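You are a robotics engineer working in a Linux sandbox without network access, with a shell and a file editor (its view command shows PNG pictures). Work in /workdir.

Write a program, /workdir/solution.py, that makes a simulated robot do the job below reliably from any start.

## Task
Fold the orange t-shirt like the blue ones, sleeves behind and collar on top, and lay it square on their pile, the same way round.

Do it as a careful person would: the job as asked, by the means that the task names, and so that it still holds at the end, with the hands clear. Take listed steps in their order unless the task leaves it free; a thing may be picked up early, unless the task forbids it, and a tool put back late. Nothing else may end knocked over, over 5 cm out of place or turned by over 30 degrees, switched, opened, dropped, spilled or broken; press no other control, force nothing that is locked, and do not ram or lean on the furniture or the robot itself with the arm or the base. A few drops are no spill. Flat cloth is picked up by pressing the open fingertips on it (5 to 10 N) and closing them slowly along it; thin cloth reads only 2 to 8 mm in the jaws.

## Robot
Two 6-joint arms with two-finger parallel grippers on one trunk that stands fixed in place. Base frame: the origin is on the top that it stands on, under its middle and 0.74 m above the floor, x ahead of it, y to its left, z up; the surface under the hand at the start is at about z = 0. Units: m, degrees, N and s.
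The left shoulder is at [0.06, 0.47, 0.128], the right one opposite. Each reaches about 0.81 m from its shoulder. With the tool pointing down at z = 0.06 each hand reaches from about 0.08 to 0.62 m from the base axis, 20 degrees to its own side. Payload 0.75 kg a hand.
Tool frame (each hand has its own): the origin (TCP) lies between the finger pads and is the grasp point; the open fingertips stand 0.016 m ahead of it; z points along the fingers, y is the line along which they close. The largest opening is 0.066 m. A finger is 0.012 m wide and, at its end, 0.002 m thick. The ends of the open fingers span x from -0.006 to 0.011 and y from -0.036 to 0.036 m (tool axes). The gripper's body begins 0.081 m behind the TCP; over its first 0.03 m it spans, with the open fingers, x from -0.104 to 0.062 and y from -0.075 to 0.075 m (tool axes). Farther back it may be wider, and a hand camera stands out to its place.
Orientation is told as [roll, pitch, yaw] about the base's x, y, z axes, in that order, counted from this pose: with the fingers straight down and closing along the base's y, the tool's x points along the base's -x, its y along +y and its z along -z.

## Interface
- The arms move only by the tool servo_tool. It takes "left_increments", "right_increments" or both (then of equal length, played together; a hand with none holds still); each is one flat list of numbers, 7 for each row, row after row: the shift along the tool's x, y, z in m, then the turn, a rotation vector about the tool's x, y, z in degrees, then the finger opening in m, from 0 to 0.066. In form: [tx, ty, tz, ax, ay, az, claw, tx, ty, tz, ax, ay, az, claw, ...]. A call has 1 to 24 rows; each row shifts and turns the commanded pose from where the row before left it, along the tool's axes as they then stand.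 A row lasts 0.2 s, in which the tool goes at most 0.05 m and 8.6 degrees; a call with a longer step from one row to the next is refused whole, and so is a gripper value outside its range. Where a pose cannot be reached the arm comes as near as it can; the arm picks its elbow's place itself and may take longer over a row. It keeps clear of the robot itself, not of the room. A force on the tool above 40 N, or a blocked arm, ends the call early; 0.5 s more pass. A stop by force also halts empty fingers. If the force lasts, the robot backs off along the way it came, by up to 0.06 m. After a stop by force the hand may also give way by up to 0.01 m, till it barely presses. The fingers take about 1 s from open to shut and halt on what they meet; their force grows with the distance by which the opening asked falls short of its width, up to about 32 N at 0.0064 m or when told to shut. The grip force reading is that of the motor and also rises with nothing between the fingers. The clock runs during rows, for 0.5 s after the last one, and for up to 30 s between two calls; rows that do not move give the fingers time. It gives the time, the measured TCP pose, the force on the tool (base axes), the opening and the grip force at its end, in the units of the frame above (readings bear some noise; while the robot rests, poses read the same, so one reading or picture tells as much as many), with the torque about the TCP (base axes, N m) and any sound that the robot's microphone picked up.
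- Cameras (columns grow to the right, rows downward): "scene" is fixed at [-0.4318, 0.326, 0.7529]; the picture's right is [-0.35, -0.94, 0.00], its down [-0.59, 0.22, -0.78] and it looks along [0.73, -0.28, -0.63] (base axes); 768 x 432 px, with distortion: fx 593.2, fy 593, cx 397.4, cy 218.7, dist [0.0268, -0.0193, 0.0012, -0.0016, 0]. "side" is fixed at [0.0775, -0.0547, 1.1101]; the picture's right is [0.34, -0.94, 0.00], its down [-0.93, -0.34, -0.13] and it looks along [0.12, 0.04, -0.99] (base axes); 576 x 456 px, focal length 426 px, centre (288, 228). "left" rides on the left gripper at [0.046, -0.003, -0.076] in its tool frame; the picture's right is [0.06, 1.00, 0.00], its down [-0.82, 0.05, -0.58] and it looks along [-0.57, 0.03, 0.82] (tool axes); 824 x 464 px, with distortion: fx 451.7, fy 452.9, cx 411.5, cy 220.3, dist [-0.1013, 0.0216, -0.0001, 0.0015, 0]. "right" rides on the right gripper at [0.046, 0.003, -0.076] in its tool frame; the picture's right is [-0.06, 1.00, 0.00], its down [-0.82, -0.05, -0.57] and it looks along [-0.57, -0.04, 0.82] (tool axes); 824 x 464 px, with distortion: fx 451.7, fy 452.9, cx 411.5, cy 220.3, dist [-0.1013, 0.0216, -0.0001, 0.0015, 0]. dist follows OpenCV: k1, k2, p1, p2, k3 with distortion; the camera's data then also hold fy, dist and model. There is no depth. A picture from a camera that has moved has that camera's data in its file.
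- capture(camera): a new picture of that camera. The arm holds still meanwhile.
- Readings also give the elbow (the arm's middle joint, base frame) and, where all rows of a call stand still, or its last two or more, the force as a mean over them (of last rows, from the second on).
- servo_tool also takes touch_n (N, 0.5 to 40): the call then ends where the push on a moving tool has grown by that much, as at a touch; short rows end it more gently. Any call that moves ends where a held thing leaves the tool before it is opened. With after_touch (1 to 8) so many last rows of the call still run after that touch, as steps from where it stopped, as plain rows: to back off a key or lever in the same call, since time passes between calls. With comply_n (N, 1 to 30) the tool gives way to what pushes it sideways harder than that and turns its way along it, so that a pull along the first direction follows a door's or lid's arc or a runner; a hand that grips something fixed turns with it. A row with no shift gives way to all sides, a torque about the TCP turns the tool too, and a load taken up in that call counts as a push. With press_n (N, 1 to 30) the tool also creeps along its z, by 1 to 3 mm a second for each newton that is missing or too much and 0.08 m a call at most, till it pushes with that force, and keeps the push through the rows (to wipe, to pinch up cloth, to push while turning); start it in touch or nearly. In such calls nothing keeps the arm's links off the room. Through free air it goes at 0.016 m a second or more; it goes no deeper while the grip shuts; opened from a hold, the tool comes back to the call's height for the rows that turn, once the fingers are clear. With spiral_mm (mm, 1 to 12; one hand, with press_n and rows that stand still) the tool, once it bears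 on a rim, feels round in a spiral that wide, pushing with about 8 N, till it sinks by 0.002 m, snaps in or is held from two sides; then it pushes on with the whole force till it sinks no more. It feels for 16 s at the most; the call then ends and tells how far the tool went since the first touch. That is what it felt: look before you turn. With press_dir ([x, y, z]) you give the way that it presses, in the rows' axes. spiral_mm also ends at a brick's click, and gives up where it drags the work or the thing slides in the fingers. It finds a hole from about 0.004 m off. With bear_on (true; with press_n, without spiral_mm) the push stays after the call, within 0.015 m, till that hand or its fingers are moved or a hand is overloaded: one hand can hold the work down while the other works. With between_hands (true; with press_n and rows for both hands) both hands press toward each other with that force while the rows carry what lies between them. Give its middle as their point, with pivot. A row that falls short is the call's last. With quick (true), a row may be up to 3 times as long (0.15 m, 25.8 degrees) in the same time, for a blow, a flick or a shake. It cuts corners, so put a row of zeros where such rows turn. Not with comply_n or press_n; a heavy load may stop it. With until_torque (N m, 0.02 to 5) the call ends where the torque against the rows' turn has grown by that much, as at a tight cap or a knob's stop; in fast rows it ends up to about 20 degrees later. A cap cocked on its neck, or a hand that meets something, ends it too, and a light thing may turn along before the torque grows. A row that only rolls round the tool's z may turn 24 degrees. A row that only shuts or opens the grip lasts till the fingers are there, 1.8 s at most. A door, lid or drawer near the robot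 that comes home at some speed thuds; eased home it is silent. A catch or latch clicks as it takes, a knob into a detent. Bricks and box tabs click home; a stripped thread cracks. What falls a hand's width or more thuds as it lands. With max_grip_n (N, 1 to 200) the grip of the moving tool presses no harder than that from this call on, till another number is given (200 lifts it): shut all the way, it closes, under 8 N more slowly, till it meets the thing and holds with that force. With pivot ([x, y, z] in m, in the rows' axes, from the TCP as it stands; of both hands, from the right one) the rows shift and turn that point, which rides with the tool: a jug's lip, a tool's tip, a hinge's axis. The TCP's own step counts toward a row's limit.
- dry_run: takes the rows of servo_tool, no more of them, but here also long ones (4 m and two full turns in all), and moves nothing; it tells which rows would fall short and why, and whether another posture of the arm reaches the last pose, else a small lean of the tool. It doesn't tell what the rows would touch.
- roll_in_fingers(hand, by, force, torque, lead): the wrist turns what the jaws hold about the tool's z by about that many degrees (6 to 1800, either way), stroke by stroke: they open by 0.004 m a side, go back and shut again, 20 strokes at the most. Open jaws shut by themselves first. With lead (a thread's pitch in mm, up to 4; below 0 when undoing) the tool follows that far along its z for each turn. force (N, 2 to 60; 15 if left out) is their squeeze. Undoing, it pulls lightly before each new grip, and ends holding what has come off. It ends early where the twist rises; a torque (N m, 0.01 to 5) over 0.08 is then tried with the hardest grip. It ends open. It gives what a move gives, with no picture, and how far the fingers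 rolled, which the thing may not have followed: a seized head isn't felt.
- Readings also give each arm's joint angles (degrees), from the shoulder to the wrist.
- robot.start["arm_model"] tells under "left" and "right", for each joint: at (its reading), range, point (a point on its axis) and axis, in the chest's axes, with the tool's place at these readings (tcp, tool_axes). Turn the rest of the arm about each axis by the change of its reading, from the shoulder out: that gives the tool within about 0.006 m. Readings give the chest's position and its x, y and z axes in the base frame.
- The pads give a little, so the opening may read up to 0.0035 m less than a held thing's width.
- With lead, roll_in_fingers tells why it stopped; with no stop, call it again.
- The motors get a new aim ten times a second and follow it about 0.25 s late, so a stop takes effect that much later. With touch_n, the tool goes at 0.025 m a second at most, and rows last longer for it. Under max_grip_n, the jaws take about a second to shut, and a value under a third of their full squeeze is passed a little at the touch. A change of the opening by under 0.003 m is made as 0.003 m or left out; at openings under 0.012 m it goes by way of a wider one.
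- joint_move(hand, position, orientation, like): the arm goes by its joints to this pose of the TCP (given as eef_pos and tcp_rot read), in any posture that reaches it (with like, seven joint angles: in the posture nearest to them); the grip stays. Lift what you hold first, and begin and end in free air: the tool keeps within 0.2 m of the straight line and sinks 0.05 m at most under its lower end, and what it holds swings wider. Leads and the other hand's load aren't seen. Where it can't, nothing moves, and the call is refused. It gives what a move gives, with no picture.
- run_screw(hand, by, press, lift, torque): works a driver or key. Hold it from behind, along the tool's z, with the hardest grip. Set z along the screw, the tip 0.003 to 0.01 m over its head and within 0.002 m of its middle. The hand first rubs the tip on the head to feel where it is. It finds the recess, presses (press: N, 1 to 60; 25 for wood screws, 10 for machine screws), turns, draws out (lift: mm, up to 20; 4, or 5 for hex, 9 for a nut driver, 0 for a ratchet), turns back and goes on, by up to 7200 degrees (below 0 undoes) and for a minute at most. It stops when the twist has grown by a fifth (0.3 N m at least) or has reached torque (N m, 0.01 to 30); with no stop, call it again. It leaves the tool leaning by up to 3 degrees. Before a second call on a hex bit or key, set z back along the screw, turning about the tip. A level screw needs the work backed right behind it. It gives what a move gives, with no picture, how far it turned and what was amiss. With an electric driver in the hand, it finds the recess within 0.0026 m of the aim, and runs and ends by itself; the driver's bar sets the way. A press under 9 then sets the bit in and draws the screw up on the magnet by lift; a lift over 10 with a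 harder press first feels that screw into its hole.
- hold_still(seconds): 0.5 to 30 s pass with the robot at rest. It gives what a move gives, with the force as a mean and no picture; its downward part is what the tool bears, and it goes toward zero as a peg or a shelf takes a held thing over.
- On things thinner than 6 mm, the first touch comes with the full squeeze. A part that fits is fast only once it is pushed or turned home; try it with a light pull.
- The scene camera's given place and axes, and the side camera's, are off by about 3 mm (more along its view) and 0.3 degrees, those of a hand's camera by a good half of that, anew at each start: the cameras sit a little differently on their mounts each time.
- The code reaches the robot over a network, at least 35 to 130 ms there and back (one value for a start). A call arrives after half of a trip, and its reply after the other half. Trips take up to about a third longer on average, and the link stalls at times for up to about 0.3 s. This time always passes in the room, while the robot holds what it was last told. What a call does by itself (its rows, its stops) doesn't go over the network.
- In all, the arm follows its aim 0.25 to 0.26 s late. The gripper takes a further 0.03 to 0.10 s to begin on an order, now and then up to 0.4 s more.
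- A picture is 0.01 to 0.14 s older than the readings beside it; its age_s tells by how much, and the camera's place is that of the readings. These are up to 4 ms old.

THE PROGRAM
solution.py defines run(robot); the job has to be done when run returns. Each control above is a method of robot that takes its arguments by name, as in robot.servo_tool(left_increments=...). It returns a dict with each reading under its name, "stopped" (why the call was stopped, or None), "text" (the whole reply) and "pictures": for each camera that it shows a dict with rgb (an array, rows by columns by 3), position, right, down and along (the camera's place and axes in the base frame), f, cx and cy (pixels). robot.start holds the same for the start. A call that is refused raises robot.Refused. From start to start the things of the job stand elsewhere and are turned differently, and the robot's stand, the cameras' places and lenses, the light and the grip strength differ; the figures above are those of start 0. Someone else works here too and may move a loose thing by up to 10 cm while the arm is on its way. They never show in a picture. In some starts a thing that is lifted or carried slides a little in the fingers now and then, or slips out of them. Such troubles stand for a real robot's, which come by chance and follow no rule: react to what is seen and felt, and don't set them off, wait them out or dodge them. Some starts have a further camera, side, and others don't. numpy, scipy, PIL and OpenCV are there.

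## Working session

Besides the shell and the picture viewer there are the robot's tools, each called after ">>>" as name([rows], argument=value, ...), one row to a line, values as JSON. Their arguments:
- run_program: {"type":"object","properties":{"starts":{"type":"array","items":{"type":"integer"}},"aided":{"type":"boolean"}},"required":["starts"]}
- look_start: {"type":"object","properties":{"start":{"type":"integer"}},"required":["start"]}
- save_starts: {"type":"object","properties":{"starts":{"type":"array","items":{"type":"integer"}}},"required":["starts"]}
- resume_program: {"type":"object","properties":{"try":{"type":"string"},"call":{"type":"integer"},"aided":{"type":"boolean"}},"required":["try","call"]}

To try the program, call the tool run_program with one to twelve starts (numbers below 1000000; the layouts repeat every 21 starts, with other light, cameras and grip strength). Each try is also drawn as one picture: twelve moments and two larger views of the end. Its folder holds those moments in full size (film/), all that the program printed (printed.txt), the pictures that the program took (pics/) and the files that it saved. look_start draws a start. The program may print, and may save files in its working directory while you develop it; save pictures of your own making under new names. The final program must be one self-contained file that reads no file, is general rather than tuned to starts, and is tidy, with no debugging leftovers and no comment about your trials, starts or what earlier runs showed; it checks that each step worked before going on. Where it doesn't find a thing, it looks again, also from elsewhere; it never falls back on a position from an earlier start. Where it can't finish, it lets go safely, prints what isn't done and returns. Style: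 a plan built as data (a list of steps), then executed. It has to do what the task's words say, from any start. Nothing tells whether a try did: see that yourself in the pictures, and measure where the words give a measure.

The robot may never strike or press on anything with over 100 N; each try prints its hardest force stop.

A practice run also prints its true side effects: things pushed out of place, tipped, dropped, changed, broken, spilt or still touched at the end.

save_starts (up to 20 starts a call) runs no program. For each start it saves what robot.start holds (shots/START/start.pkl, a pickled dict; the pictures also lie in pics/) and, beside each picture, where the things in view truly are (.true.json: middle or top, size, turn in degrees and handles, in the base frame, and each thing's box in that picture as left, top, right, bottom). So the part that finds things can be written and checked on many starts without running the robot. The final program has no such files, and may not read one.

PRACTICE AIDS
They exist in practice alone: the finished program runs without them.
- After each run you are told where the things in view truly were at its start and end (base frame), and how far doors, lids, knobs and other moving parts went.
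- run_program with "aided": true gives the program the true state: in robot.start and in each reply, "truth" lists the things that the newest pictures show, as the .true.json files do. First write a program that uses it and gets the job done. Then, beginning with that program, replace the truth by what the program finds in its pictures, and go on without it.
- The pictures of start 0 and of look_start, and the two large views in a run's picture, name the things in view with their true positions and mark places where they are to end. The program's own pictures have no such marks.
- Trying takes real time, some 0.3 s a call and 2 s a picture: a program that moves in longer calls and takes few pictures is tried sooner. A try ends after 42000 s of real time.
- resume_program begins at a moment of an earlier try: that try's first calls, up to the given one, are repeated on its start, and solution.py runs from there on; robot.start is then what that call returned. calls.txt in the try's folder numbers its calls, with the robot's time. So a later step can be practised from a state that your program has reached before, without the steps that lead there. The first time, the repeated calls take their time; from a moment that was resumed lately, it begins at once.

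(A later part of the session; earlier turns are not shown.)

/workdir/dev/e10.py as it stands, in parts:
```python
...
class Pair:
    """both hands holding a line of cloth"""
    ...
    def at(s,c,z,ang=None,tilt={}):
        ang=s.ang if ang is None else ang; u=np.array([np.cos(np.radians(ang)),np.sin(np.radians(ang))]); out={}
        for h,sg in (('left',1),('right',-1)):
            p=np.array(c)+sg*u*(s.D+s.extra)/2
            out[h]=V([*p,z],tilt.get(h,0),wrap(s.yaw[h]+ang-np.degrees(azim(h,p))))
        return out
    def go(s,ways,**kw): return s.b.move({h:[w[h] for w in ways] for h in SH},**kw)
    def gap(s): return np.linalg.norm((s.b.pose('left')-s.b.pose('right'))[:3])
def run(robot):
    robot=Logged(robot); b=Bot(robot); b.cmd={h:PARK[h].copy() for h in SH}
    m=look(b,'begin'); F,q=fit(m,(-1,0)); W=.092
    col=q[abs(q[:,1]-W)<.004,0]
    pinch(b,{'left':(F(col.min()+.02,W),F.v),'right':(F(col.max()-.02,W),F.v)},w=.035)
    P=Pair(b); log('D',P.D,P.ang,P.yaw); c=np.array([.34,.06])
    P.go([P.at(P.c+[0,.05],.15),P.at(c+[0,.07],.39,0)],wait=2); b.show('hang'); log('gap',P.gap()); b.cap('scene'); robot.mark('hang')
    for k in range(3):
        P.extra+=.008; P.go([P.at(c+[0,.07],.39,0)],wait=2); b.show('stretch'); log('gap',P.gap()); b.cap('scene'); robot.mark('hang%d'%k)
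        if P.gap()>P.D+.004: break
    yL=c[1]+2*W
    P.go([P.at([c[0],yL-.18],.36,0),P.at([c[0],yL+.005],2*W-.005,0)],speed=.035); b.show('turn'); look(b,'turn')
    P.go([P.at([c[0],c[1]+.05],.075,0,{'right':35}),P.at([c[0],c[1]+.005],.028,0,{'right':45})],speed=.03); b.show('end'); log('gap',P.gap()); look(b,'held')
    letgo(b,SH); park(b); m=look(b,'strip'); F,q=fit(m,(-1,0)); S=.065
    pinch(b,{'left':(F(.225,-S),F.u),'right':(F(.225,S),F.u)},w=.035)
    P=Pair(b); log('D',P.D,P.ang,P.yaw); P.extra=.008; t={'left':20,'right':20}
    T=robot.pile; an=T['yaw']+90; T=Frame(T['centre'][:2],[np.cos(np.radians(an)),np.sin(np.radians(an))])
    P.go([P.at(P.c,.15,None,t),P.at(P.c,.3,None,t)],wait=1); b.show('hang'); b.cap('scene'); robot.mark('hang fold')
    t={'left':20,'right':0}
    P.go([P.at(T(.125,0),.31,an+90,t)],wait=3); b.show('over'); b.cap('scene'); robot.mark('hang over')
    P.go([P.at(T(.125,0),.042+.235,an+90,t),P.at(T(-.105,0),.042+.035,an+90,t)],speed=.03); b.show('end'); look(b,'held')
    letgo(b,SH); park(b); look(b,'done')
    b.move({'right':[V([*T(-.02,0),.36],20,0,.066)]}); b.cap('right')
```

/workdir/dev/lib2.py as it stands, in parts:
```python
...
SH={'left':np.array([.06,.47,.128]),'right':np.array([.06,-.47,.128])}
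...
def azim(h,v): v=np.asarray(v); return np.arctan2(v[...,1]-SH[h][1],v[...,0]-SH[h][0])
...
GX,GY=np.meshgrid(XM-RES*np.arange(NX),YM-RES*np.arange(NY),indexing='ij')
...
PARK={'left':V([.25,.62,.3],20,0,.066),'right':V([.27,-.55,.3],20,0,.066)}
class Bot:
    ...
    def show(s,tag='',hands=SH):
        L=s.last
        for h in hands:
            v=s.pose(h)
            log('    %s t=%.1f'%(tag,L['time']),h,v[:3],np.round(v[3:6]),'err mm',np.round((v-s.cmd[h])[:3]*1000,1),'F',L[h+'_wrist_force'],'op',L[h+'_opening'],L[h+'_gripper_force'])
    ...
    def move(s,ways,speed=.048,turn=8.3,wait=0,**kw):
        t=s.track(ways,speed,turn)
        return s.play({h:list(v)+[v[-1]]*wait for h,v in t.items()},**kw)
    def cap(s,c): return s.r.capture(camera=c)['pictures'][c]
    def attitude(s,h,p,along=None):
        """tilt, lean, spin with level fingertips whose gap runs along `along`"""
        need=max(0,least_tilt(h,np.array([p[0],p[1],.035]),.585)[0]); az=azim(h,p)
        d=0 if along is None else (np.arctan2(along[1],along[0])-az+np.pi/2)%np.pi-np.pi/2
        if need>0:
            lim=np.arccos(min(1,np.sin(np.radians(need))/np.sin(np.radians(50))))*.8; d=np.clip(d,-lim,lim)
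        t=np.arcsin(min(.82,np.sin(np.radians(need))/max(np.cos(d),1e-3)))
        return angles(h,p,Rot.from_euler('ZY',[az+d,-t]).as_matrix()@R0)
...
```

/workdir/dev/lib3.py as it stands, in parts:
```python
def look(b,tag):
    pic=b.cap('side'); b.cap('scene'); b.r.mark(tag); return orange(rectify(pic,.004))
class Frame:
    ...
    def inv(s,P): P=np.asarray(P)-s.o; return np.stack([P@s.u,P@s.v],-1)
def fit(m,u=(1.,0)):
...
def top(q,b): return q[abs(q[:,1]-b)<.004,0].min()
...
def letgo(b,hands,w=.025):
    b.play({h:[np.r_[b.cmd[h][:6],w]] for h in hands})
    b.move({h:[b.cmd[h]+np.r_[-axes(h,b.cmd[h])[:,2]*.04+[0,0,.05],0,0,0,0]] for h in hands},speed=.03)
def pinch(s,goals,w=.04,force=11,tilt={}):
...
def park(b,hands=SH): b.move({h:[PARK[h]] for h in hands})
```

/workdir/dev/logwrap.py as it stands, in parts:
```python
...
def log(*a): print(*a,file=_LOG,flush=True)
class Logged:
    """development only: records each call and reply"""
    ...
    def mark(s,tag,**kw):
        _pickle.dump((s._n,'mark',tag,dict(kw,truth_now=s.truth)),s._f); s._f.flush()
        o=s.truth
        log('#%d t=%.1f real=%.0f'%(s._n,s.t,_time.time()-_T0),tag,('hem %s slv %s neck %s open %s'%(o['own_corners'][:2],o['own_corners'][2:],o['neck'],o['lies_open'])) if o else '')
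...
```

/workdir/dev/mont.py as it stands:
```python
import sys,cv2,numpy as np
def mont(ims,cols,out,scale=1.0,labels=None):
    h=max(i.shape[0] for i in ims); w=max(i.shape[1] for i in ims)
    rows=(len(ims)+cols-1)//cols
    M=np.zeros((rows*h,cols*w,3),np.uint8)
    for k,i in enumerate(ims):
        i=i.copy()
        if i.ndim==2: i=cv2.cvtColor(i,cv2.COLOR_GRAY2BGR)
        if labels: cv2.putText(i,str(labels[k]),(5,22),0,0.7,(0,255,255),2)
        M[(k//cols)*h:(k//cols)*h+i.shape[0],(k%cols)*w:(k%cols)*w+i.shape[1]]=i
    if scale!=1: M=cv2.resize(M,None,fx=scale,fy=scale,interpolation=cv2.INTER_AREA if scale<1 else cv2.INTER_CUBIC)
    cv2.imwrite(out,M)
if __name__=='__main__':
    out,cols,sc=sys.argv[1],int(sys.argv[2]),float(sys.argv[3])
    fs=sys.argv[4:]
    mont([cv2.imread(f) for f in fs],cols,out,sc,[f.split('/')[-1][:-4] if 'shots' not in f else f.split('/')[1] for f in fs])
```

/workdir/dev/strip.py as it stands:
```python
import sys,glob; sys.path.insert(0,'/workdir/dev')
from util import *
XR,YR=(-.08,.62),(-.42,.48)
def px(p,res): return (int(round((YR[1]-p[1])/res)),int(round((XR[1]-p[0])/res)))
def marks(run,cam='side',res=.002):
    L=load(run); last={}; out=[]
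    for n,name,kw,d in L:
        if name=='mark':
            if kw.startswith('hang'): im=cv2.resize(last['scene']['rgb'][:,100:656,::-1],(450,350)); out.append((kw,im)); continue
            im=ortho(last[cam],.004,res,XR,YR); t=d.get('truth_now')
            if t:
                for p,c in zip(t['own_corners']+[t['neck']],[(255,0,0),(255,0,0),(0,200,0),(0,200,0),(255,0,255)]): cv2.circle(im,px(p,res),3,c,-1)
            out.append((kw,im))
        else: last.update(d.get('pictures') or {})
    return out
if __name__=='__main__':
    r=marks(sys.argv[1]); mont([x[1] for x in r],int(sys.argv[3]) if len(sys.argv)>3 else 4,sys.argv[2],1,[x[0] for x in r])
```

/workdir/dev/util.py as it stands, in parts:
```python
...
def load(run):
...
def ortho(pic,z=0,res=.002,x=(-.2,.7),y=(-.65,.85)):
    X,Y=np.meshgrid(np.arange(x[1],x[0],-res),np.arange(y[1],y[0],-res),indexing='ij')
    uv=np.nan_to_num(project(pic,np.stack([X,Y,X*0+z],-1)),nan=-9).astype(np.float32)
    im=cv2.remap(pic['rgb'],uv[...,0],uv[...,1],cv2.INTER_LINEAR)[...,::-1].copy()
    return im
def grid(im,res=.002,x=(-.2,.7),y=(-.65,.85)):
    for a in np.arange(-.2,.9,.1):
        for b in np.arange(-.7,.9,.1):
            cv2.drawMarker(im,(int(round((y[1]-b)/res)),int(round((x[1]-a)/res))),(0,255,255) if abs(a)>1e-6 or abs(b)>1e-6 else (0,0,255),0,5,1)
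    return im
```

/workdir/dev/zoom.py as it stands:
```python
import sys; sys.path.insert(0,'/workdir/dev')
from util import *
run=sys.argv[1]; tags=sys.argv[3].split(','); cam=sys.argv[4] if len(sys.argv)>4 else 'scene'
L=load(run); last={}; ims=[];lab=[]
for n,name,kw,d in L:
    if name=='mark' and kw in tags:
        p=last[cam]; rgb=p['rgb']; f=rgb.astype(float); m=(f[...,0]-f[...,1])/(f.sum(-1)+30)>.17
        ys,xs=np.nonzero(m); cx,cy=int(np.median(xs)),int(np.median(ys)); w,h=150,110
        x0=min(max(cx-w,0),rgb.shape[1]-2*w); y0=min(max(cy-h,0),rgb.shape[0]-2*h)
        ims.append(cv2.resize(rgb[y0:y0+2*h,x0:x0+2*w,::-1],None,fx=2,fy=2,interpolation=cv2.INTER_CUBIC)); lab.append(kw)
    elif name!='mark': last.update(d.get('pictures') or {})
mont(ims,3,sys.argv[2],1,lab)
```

```bash
cd /workdir; cut -c1-190 runs/010_start7/log.txt | grep -v press; python3 dev/strip.py runs/010_start7 view/a.png
```

```text
#2 t=138.3 real=1199 begin hem [[0.185, 0.273, 0.007], [0.199, -0.011, 0.008]] slv [[0.499, -0.128, 0.009], [0.489, 0.362, 0.005]] neck [0.562, 0.116, 0.002] open 0.82
fit [0.57  0.111] [-0.998  0.057] width 0.297 len 0.384
    shut t=147.7 left [0.531 0.028 0.021] [ 23. -24. -45.] err mm [ 6.3  1.9 13.1] F [-13.0, 9.2, 8.3] op 0.0031 32.5
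    shut t=147.7 right [0.219 0.04  0.021] [ 1. -1. 14.] err mm [8.8 0.2 5.5] F [1.0, -0.3, 8.9] op 0.0043 33.3
    lifted t=149.0 left [0.526 0.032 0.029] [ 21. -23. -45.] err mm [  1.5   5.6 -11.5] F [3.1, -2.8, -0.5] op 0.0031 32.8
    lifted t=149.0 right [0.215 0.033 0.025] [-2. -1. 14.] err mm [  5.7  -7.6 -14.9] F [-1.2, -6.5, -3.4] op 0.0043 33.0
D 0.3107007885410013 -0.12908586353234397 {'left': np.float64(-88.01638354564903), 'right': np.float64(87.10842921524078)}
    hang t=152.2 left [0.496 0.123 0.378] [ 39.   1. -50.] err mm [  0.6  -6.8 -12.5] F [15.1, -14.3, 12.6] op 0.0031 32.9
    hang t=152.2 right [0.187 0.138 0.363] [51. -1. 10.] err mm [  2.3   7.5 -27.1] F [2.3, 6.4, -0.9] op 0.004 33.1
gap 0.3097748537244429
#11 t=152.2 real=1381 hang hem [[0.164, 0.157, 0.116], [0.195, 0.124, 0.315]] slv [[0.503, 0.069, 0.235], [0.497, 0.15, 0.045]] neck [0.548, 0.133, 0.302] open 0.18
    stretch t=153.4 left [0.5   0.123 0.377] [ 41.   1. -50.] err mm [  0.6  -7.1 -13. ] F [14.3, -13.2, 12.7] op 0.0031 32.8
    stretch t=153.4 right [0.184 0.137 0.368] [51. -1.  9.] err mm [  3.    7.3 -21.8] F [5.7, 21.0, 11.4] op 0.004 33.2
gap 0.31684974356940865
#13 t=153.4 real=1410 hang0 hem [[0.162, 0.172, 0.121], [0.192, 0.125, 0.32]] slv [[0.501, 0.074, 0.234], [0.493, 0.154, 0.045]] neck [0.55, 0.13, 0.3] open 0.19
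    turn t=156.4 left [0.501 0.247 0.171] [ -1.   1. -61.] err mm [ 1.5 -1.6 -8.4] F [16.8, -8.8, 3.4] op 0.0031 33.5
    turn t=156.4 right [0.187 0.246 0.167] [53. -0.  8.] err mm [  6.2  -2.5 -12.2] F [-0.7, -11.3, -0.5] op 0.004 32.7
#16 t=156.4 real=1473 turn hem [[0.164, 0.202, 0.002], [0.196, 0.234, 0.117]] slv [[0.503, 0.209, 0.016], [0.498, 0.105, 0.003]] neck [0.541, 0.287, 0.102] open 0.35
    end t=159.1 left [0.501 0.07  0.027] [  4.   1. -46.] err mm [ 2.1  5.4 -1.4] F [-2.8, 3.7, 2.1] op 0.0031 33.3
    end t=159.1 right [0.181 0.072 0.034] [46. -0. 11.] err mm [0.8 6.6 6. ] F [0.8, 9.8, 5.4] op 0.004 33.3
gap 0.3201877730332624
#19 t=159.1 real=1529 held hem [[0.164, 0.162, 0.002], [0.192, 0.053, 0.001]] slv [[0.505, 0.179, 0.011], [0.5, 0.08, 0.001]] neck [0.549, 0.145, 0.002] open 0.44
#24 t=166.3 real=1598 strip hem [[0.164, 0.163, 0.001], [0.193, 0.043, 0.001]] slv [[0.504, 0.179, 0.012], [0.494, 0.078, 0.001]] neck [0.549, 0.146, 0.002] open 0.45
fit [0.561 0.22 ] [-0.974 -0.226] width 0.156 len 0.418
    shut t=174.8 left [0.331 0.229 0.02 ] [ 1.  1. 54.] err mm [ 5.3 -1.5  7.2] F [-0.8, 0.4, 8.4] op 0.0022 32.8
    shut t=174.8 right [0.349 0.107 0.028] [ 24. -25. -44.] err mm [ 1.6  3.6 10. ] F [-4.2, -9.5, 9.0] op 0.0019 33.1
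    lifted t=175.6 left [0.324 0.234 0.033] [-1.  0. 55.] err mm [-1.2  3.3 -6.8] F [2.0, -0.5, -5.3] op 0.0019 32.7
    lifted t=175.6 right [0.346 0.102 0.029] [ 22. -25. -44.] err mm [ -1.5  -1.5 -11.3] F [-4.2, -8.5, -0.9] op 0.0019 32.9
D 0.13405166914290925 99.27260177720031 {'left': np.float64(-86.54792069448351), 'right': np.float64(-80.62733457808233)}
    hang t=177.9 left [0.321 0.238 0.297] [19.  1. 54.] err mm [-2.9 -0.1 -2.6] F [-6.7, 4.2, -7.1] op 0.0019 32.7
    hang t=177.9 right [0.344 0.104 0.273] [ 41.  -1. -44.] err mm [ -1.8   6.2 -27. ] F [1.6, 4.7, -2.4] op 0.0015 33.1
#34 t=177.9 real=1785 hang fold hem [[0.3, 0.245, 0.089], [0.268, 0.111, 0.053]] slv [[0.349, 0.13, 0.058], [0.326, 0.202, 0.047]] neck [0.382, 0.183, 0.027] open 0.19
    over t=180.7 left [ 0.308 -0.017  0.303] [24.  1. 94.] err mm [-0.6  0.9 -6.7] F [-7.1, 15.9, -10.2] op 0.0019 32.6
    over t=180.7 right [ 0.375 -0.137  0.302] [ 0. -1. -9.] err mm [-0.6  6.3 -8.4] F [3.4, 4.8, -0.5] op 0.0015 32.6
#36 t=180.7 real=1834 hang over hem [[0.293, -0.05, 0.1], [0.283, -0.176, 0.101]] slv [[0.375, -0.136, 0.092], [0.315, -0.06, 0.054]] neck [0.398, -0.096, 0.036] open 0.19
    end t=184.0 left [ 0.116 -0.12   0.069] [ 19.   1. 116.] err mm [10.   5.1 -8.3] F [-0.3, 12.3, -0.9] op 0.0019 33.2
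    end t=184.0 right [ 0.177 -0.251  0.076] [  0.  -1. -25.] err mm [ 4.1  0.5 -0.9] F [4.3, 8.0, -1.2] op 0.0015 33.0
#39 t=184.0 real=1901 held hem [[0.266, -0.045, 0.043], [0.283, -0.202, 0.043]] slv [[0.339, -0.173, 0.049], [0.328, -0.062, 0.033]] neck [0.372, -0.124, 0.025] open 0.4
#44 t=191.0 real=1953 done hem [[0.267, -0.045, 0.044], [0.283, -0.202, 0.043]] slv [[0.34, -0.173, 0.049], [0.328, -0.062, 0.033]] neck [0.372, -0.124, 0.021] open 0.39
```

View /workdir/view/a.png

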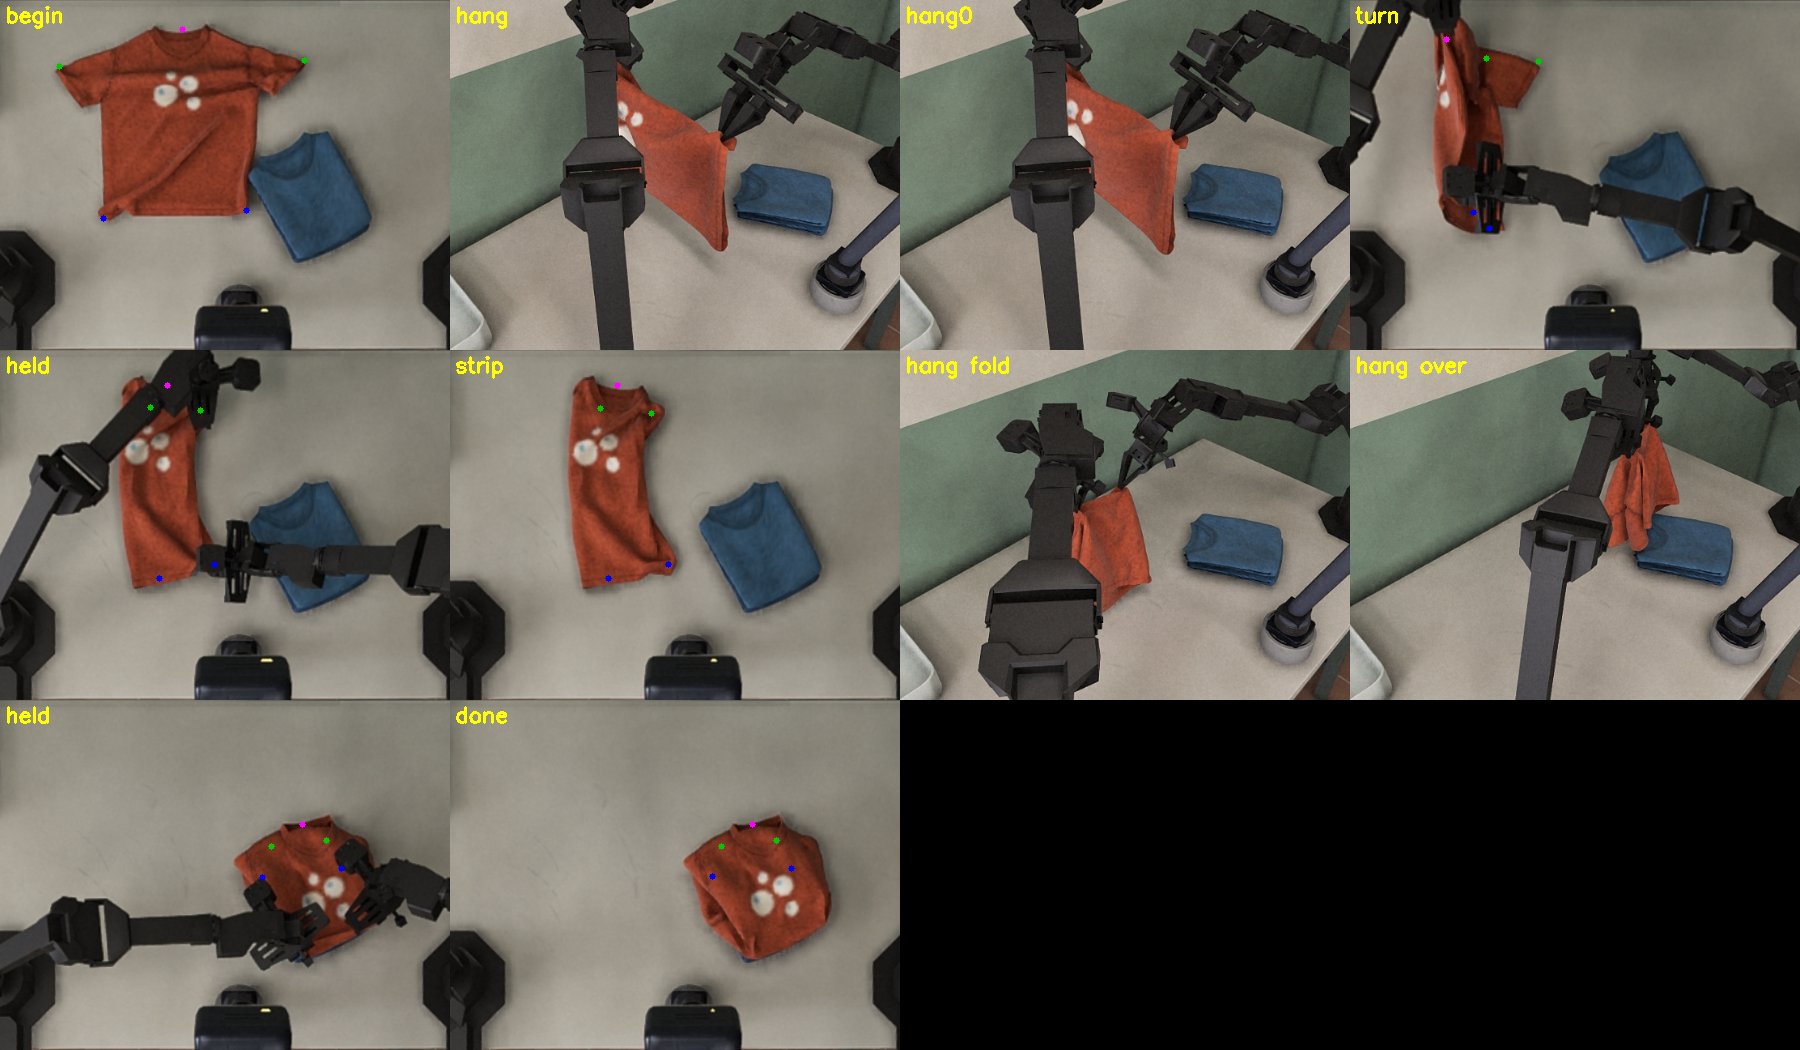

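```bash
cd /workdir; python3 dev/zoom.py runs/010_start7 view/a.png "hang0,turn,strip,hang fold,hang over,done"; python3 - <<'E'
import sys; sys.path.insert(0,'/workdir/dev')
from util import *
L=load('runs/010_start7'); ims=[];lab=[]; last={}
for n,name,kw,d in L:
    if name=='mark':
        if kw in('begin','strip'): ims.append(grid(ortho(last['side'],.004,.001,(.1,.6),(-.15,.4)),.001,(.1,.6),(-.15,.4))); lab.append(kw)
        if kw=='done': ims.append(grid(ortho(last['side'],.045,.001,(0,.5),(-.4,.15)),.001,(0,.5),(-.4,.15))); lab.append(kw)
    else: last.update(d.get('pictures') or {})
mont(ims,3,'view/b.png',1,lab)
E
```

```text
(no output)
```

View /workdir/view/a.png

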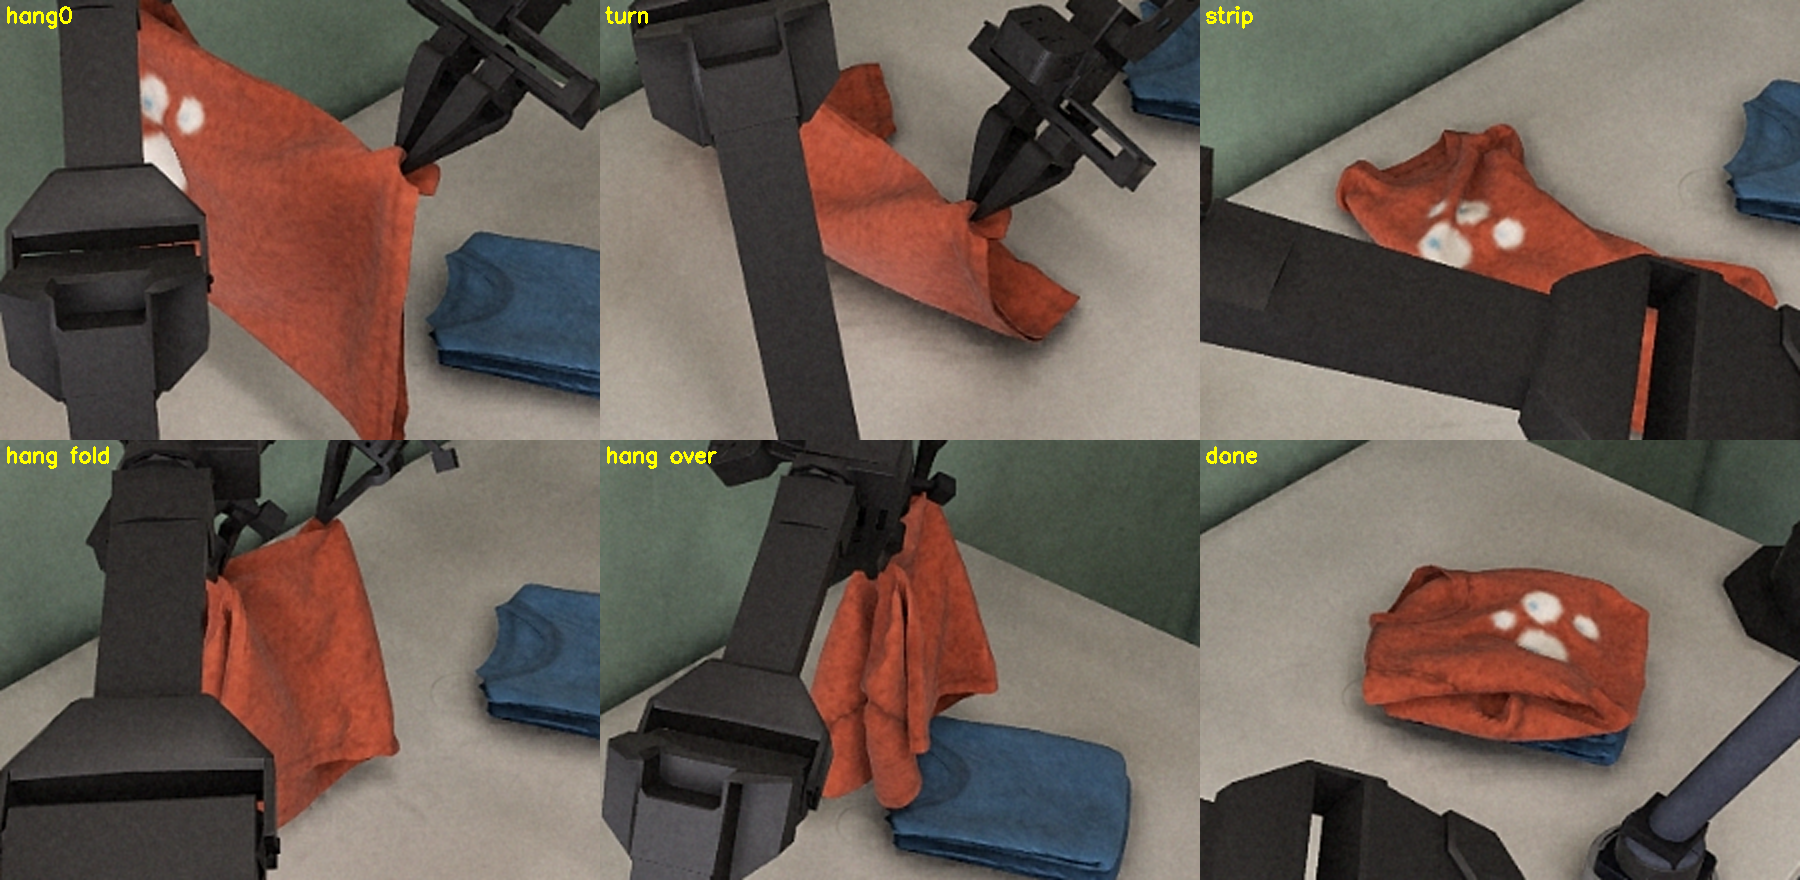

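View /workdir/view/b.png

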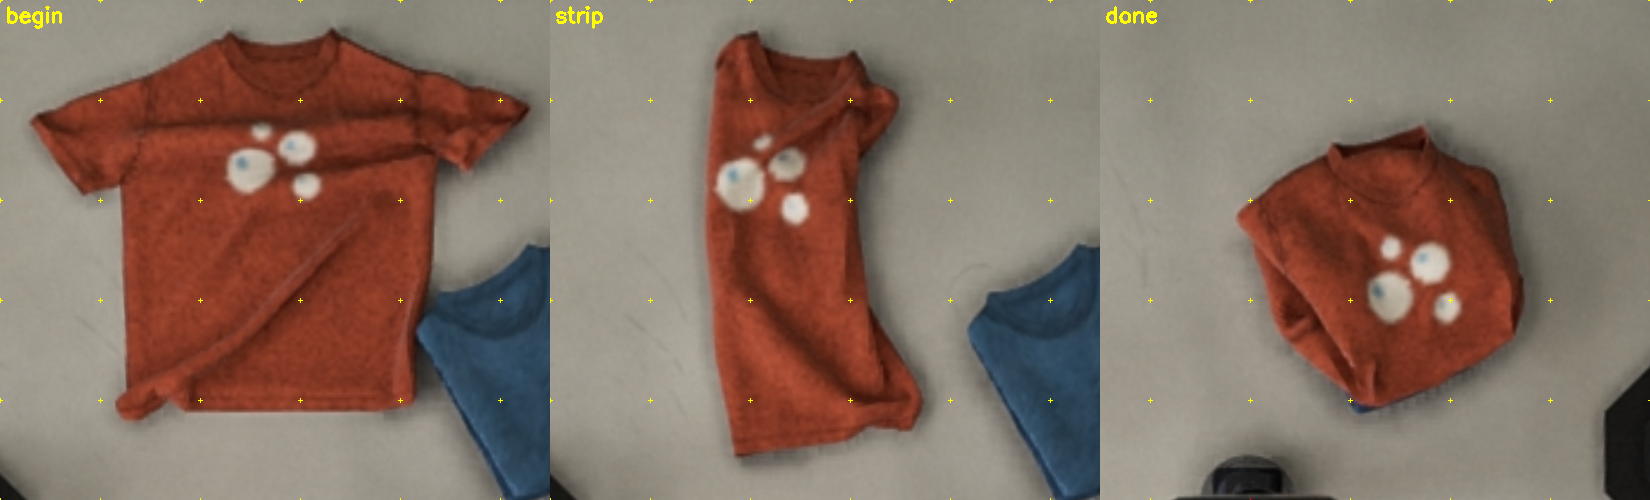

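```bash
cd /workdir
python3 - <<'E'
s=open('dev/e10.py').read()
open('dev/lib3.py','a').write(s[:s.index('def run(')])
E
cat > dev/e11.py <<'E'
RUN=int(_os.getcwd().split('/')[-1][:3])
def taut(P,way,more=.004):
    for k in range(3):
        P.go([way()],wait=1); e=P.D+more-P.gap(); log('gap',P.gap(),'want',P.D+more)
        if e<.003: break
        P.extra+=min(e,.015)
def box(m,u):
    Q=np.c_[GX[m],GY[m]]; r=cv2.minAreaRect(Q.astype(np.float32)); a=np.radians(r[2]+90*np.arange(4)); U=np.c_[np.cos(a),np.sin(a)]
    F=Frame(Q.mean(0),U[np.argmax(U@u)]); q=F.inv(Q); F=Frame(F(*(q.min(0)+q.max(0))/2),F.u); log('box',F.o,F.u,np.ptp(q,axis=0)); return F,F.inv(Q)
def hammock(b,m,u):
    F,q=box(m,u); row=q[abs(q[:,0])<.01,1]
    pinch(b,{'left':(F(0,row.max()-.02),F.u),'right':(F(0,row.min()+.02),F.u)},w=.032)
    P=Pair(b); D=P.D; log('D',D,P.ang,P.yaw); t={'left':20,'right':25}
    T=b.r.pile; an=T['yaw']+90; T=Frame(T['centre'][:2],[np.cos(np.radians(an)),np.sin(np.radians(an))])
    P.extra=.105-D; P.go([P.at(P.c,.09,None,t),P.at(P.c,.19,None,t)],wait=1,speed=.03); b.show('hammock'); b.cap('scene'); b.r.mark('hang hammock')
    t={'left':35,'right':10}
    P.go([P.at(T(0,0),.19,an+90,t)],wait=1,speed=.035); b.cap('scene'); b.r.mark('hang over')
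    w1=P.at(T(0,0),.12,an+90,t); P.extra=.008
    P.go([w1,P.at(T(0,0),.075,an+90,t)],speed=.02); b.show('down'); look(b,'held')
    letgo(b,SH); park(b); look(b,'done')
def shoulders(b,S=.125):
    m=look(b,'begin'); F,q=fit(m,(-1,0))
    pinch(b,{'left':(F(top(q,-S)+.02,-S),F.v),'right':(F(top(q,S)+.02,S),F.v)},w=.035)
    P=Pair(b); log('D',P.D,P.ang,P.yaw); return P
def stretch(b):
    P=shoulders(b); way=lambda:P.at([.36,.1],.42,90,{'left':20})
    P.go([P.at(P.c-[.08,0],.2),way()],wait=2)
    for k in range(12):
        b.show('s'); log('extra %.3f gap %.4f'%(P.extra,P.gap()))
        if k%2==0: b.cap('scene'); b.r.mark('hang%d'%k)
        P.extra+=.007
        if not P.go([way()],wait=1): break
def zed(b):
    P=shoulders(b); y=.12; t={'left':20}
    P.go([P.at(P.c-[.06,0],.2)]); taut(P,lambda:P.at([.42,y],.41,90,t)); b.cap('scene'); b.r.mark('hang')
    P.go([P.at([.40,y],.36,90,t),P.at([.21,y],.16,90,t)],speed=.035); P.go([P.at([.33,y],.09,90,t),P.at([.395,y],.035,90,t)],speed=.03); b.show('half')
    letgo(b,SH); park(b); m=look(b,'half')
    Q=np.c_[GX[m],GY[m]]; F=Frame([0,y],[1,0]); q=F.inv(Q); a0=np.percentile(q[:,0],.5); row=q[abs(q[:,0]-a0-.04)<.005,1]; yc=y+(row.min()+row.max())/2; W=.092
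    col=Q[abs(Q[:,1]-yc+W)<.004,0]; log('half',a0,yc,col.min(),col.max())
    pinch(b,{'left':(np.array([col.max()-.035,yc-W]),F.u),'right':(np.array([col.min()+.022,yc-W]),F.u)},w=.032)
    P=Pair(b); log('D',P.D,P.ang,P.yaw); x=.31; yL=.235; t={'left':10,'right':20}
    P.go([P.at(P.c+[0,.04],.15,None,t)]); taut(P,lambda:P.at([x,yL-.17],.37,0,t)); b.cap('scene'); b.r.mark('hang side')
    P.go([P.at([x,yL-.15],.34,0,t),P.at([x,yL+.005],2*W+.015,0,t)],speed=.035); b.show('turn')
    P.go([P.at([x,yL-2*W+.06],.085,0,t),P.at([x,yL-2*W+.012],.035,0,t)],speed=.03); b.show('end')
    letgo(b,SH); park(b); m=look(b,'package'); hammock(b,m,[1,0])
def flip(b,F,pts,mirror,lift,ridge,end=.03):
    pinch(b,{h:(F(*p),ridge) for h,p in pts.items()},w=.032); ways={}
    for h,p in pts.items():
        g=b.cmd[h].copy(); d=F(*mirror(p))-F(*p); R=np.linalg.norm(d)/2; ways[h]=[]
        for t in np.linspace(0,1,7)[2:]:
            w=g.copy(); w[:2]+=d*(1-np.cos(t*np.pi))/2; w[2]=.022+(end-.022)*t+lift*R*np.sin(t*np.pi)+.012*(t<.6); w[5]=g[5]+np.degrees(azim(h,g)-azim(h,w)); ways[h].append(w)
    b.move(ways,speed=.03); b.show('flipped',pts); letgo(b,list(pts)); park(b,list(pts))
def classic(b):
    m=look(b,'begin'); F,q=fit(m,(-1,0)); W=.088
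    for sg in (1,-1):
        sl=q[(q[:,1]*sg>.17)]; k=np.argmax(sl[:,1]*sg); tip=sl[k]; ps=np.array([tip[0]+.022,tip[1]-sg*.035])
        e=q[abs(q[:,1]-sg*.07)<.01,0].max(); row=q[abs(q[:,0]-e+.05)<.004,1]; ph=np.array([e-.025,(row*sg).max()*sg-sg*.02]); log('flip',ps,ph)
        flip(b,F,{'left':ps,'right':ph},lambda p:(p[0],2*sg*W-p[1]),.85,F.v); m=look(b,'side%d'%sg); q=F.inv(np.c_[GX[m],GY[m]])
    S=.066; flip(b,F,{'left':(top(q,-S)+.028,-S),'right':(top(q,S)+.028,S)},lambda p:(2*.215-p[0],p[1]),.8,F.v,.04); m=look(b,'package'); hammock(b,m,[1,0])
def run(robot):
    robot=Logged(robot); b=Bot(robot); b.cmd={h:PARK[h].copy() for h in SH}
    [zed,classic,stretch][(RUN-11)%3](b)
E
cat dev/logwrap.py dev/lib2.py dev/lib3.py dev/e11.py > solution.py; python3 -m py_compile solution.py
```

```text
(no output)
```

>>> resume_program(try="007_start7", call=81, aided=true)

```text
start 7: the program ran to its end; ended at 239 s after 66 calls; force stops 1, the hardest at 40 N; side effects: none; picture: runs/011_start7/film.png
truly, at the start (base frame, m): orange t-shirt middle [0.158, 0.177, 0.028], its own corners (two of the hem, then the upper outer ends) [[0.121, 0.141, 0.002], [0.133, 0.201, 0.002], [0.092, 0.215, 0.01], [0.183, 0.112, 0.001]], the middle of its top edge [0.214, 0.205, 0.015], 20% lying open; shallow washing basket middle [0.48, 0.65, 0.03], turned -90.0 degrees; folded blue t-shirt middle [0.24, -0.138, 0.031], turned -64.0 degrees; folded blue t-shirt middle [0.237, -0.138, 0.01], turned -66.0 degrees
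truly, at the end (base frame, m): orange t-shirt middle [0.214, -0.026, 0.044], its own corners (two of the hem, then the upper outer ends) [[0.234, 0.014, 0.002], [0.134, 0.02, 0.003], [0.172, -0.022, 0.017], [0.198, 0.016, 0.038]], the middle of its top edge [0.237, -0.012, 0.061], 18% lying open; shallow washing basket middle [0.48, 0.65, 0.03], turned -90.0 degrees
```

>>> resume_program(try="007_start7", call=81, aided=true)

```text
start 7: the program ran to its end; ended at 244 s after 63 calls; force stops 0; side effects: none; picture: runs/012_start7/film.png
truly, at the start (base frame, m): orange t-shirt middle [0.158, 0.177, 0.028], its own corners (two of the hem, then the upper outer ends) [[0.121, 0.141, 0.002], [0.133, 0.201, 0.002], [0.092, 0.215, 0.01], [0.183, 0.112, 0.001]], the middle of its top edge [0.214, 0.205, 0.015], 20% lying open; shallow washing basket middle [0.48, 0.65, 0.03], turned -90.0 degrees; folded blue t-shirt middle [0.24, -0.138, 0.031], turned -64.0 degrees; folded blue t-shirt middle [0.237, -0.138, 0.01], turned -66.0 degrees
truly, at the end (base frame, m): orange t-shirt middle [0.249, -0.13, 0.06], its own corners (two of the hem, then the upper outer ends) [[0.187, -0.046, 0.004], [0.267, -0.201, 0.045], [0.311, -0.121, 0.062], [0.26, -0.125, 0.092]], the middle of its top edge [0.337, -0.064, 0.014], 23% lying open; shallow washing basket middle [0.48, 0.65, 0.03], turned -90.0 degrees
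```

>>> resume_program(try="007_start7", call=81, aided=true)

```text
start 7: the program ran to its end; ended at 169 s after 29 calls; force stops 0; side effects: child tee is still touched; picture: runs/013_start7/film.png
truly, at the start (base frame, m): orange t-shirt middle [0.158, 0.177, 0.028], its own corners (two of the hem, then the upper outer ends) [[0.121, 0.141, 0.002], [0.133, 0.201, 0.002], [0.092, 0.215, 0.01], [0.183, 0.112, 0.001]], the middle of its top edge [0.214, 0.205, 0.015], 20% lying open; shallow washing basket middle [0.48, 0.65, 0.03], turned -90.0 degrees; folded blue t-shirt middle [0.24, -0.138, 0.031], turned -64.0 degrees; folded blue t-shirt middle [0.237, -0.138, 0.01], turned -66.0 degrees
truly, at the end (base frame, m): orange t-shirt middle [0.36, 0.113, 0.255], its own corners (two of the hem, then the upper outer ends) [[0.325, 0.223, 0.041], [0.33, -0.012, 0.033], [0.355, -0.12, 0.313], [0.369, 0.326, 0.306]], the middle of its top edge [0.389, 0.111, 0.397], 15% lying open; folded blue t-shirt middle [0.232, -0.139, 0.031], turned -62.0 degrees; folded blue t-shirt middle [0.23, -0.143, 0.01], turned -64.0 degrees
```

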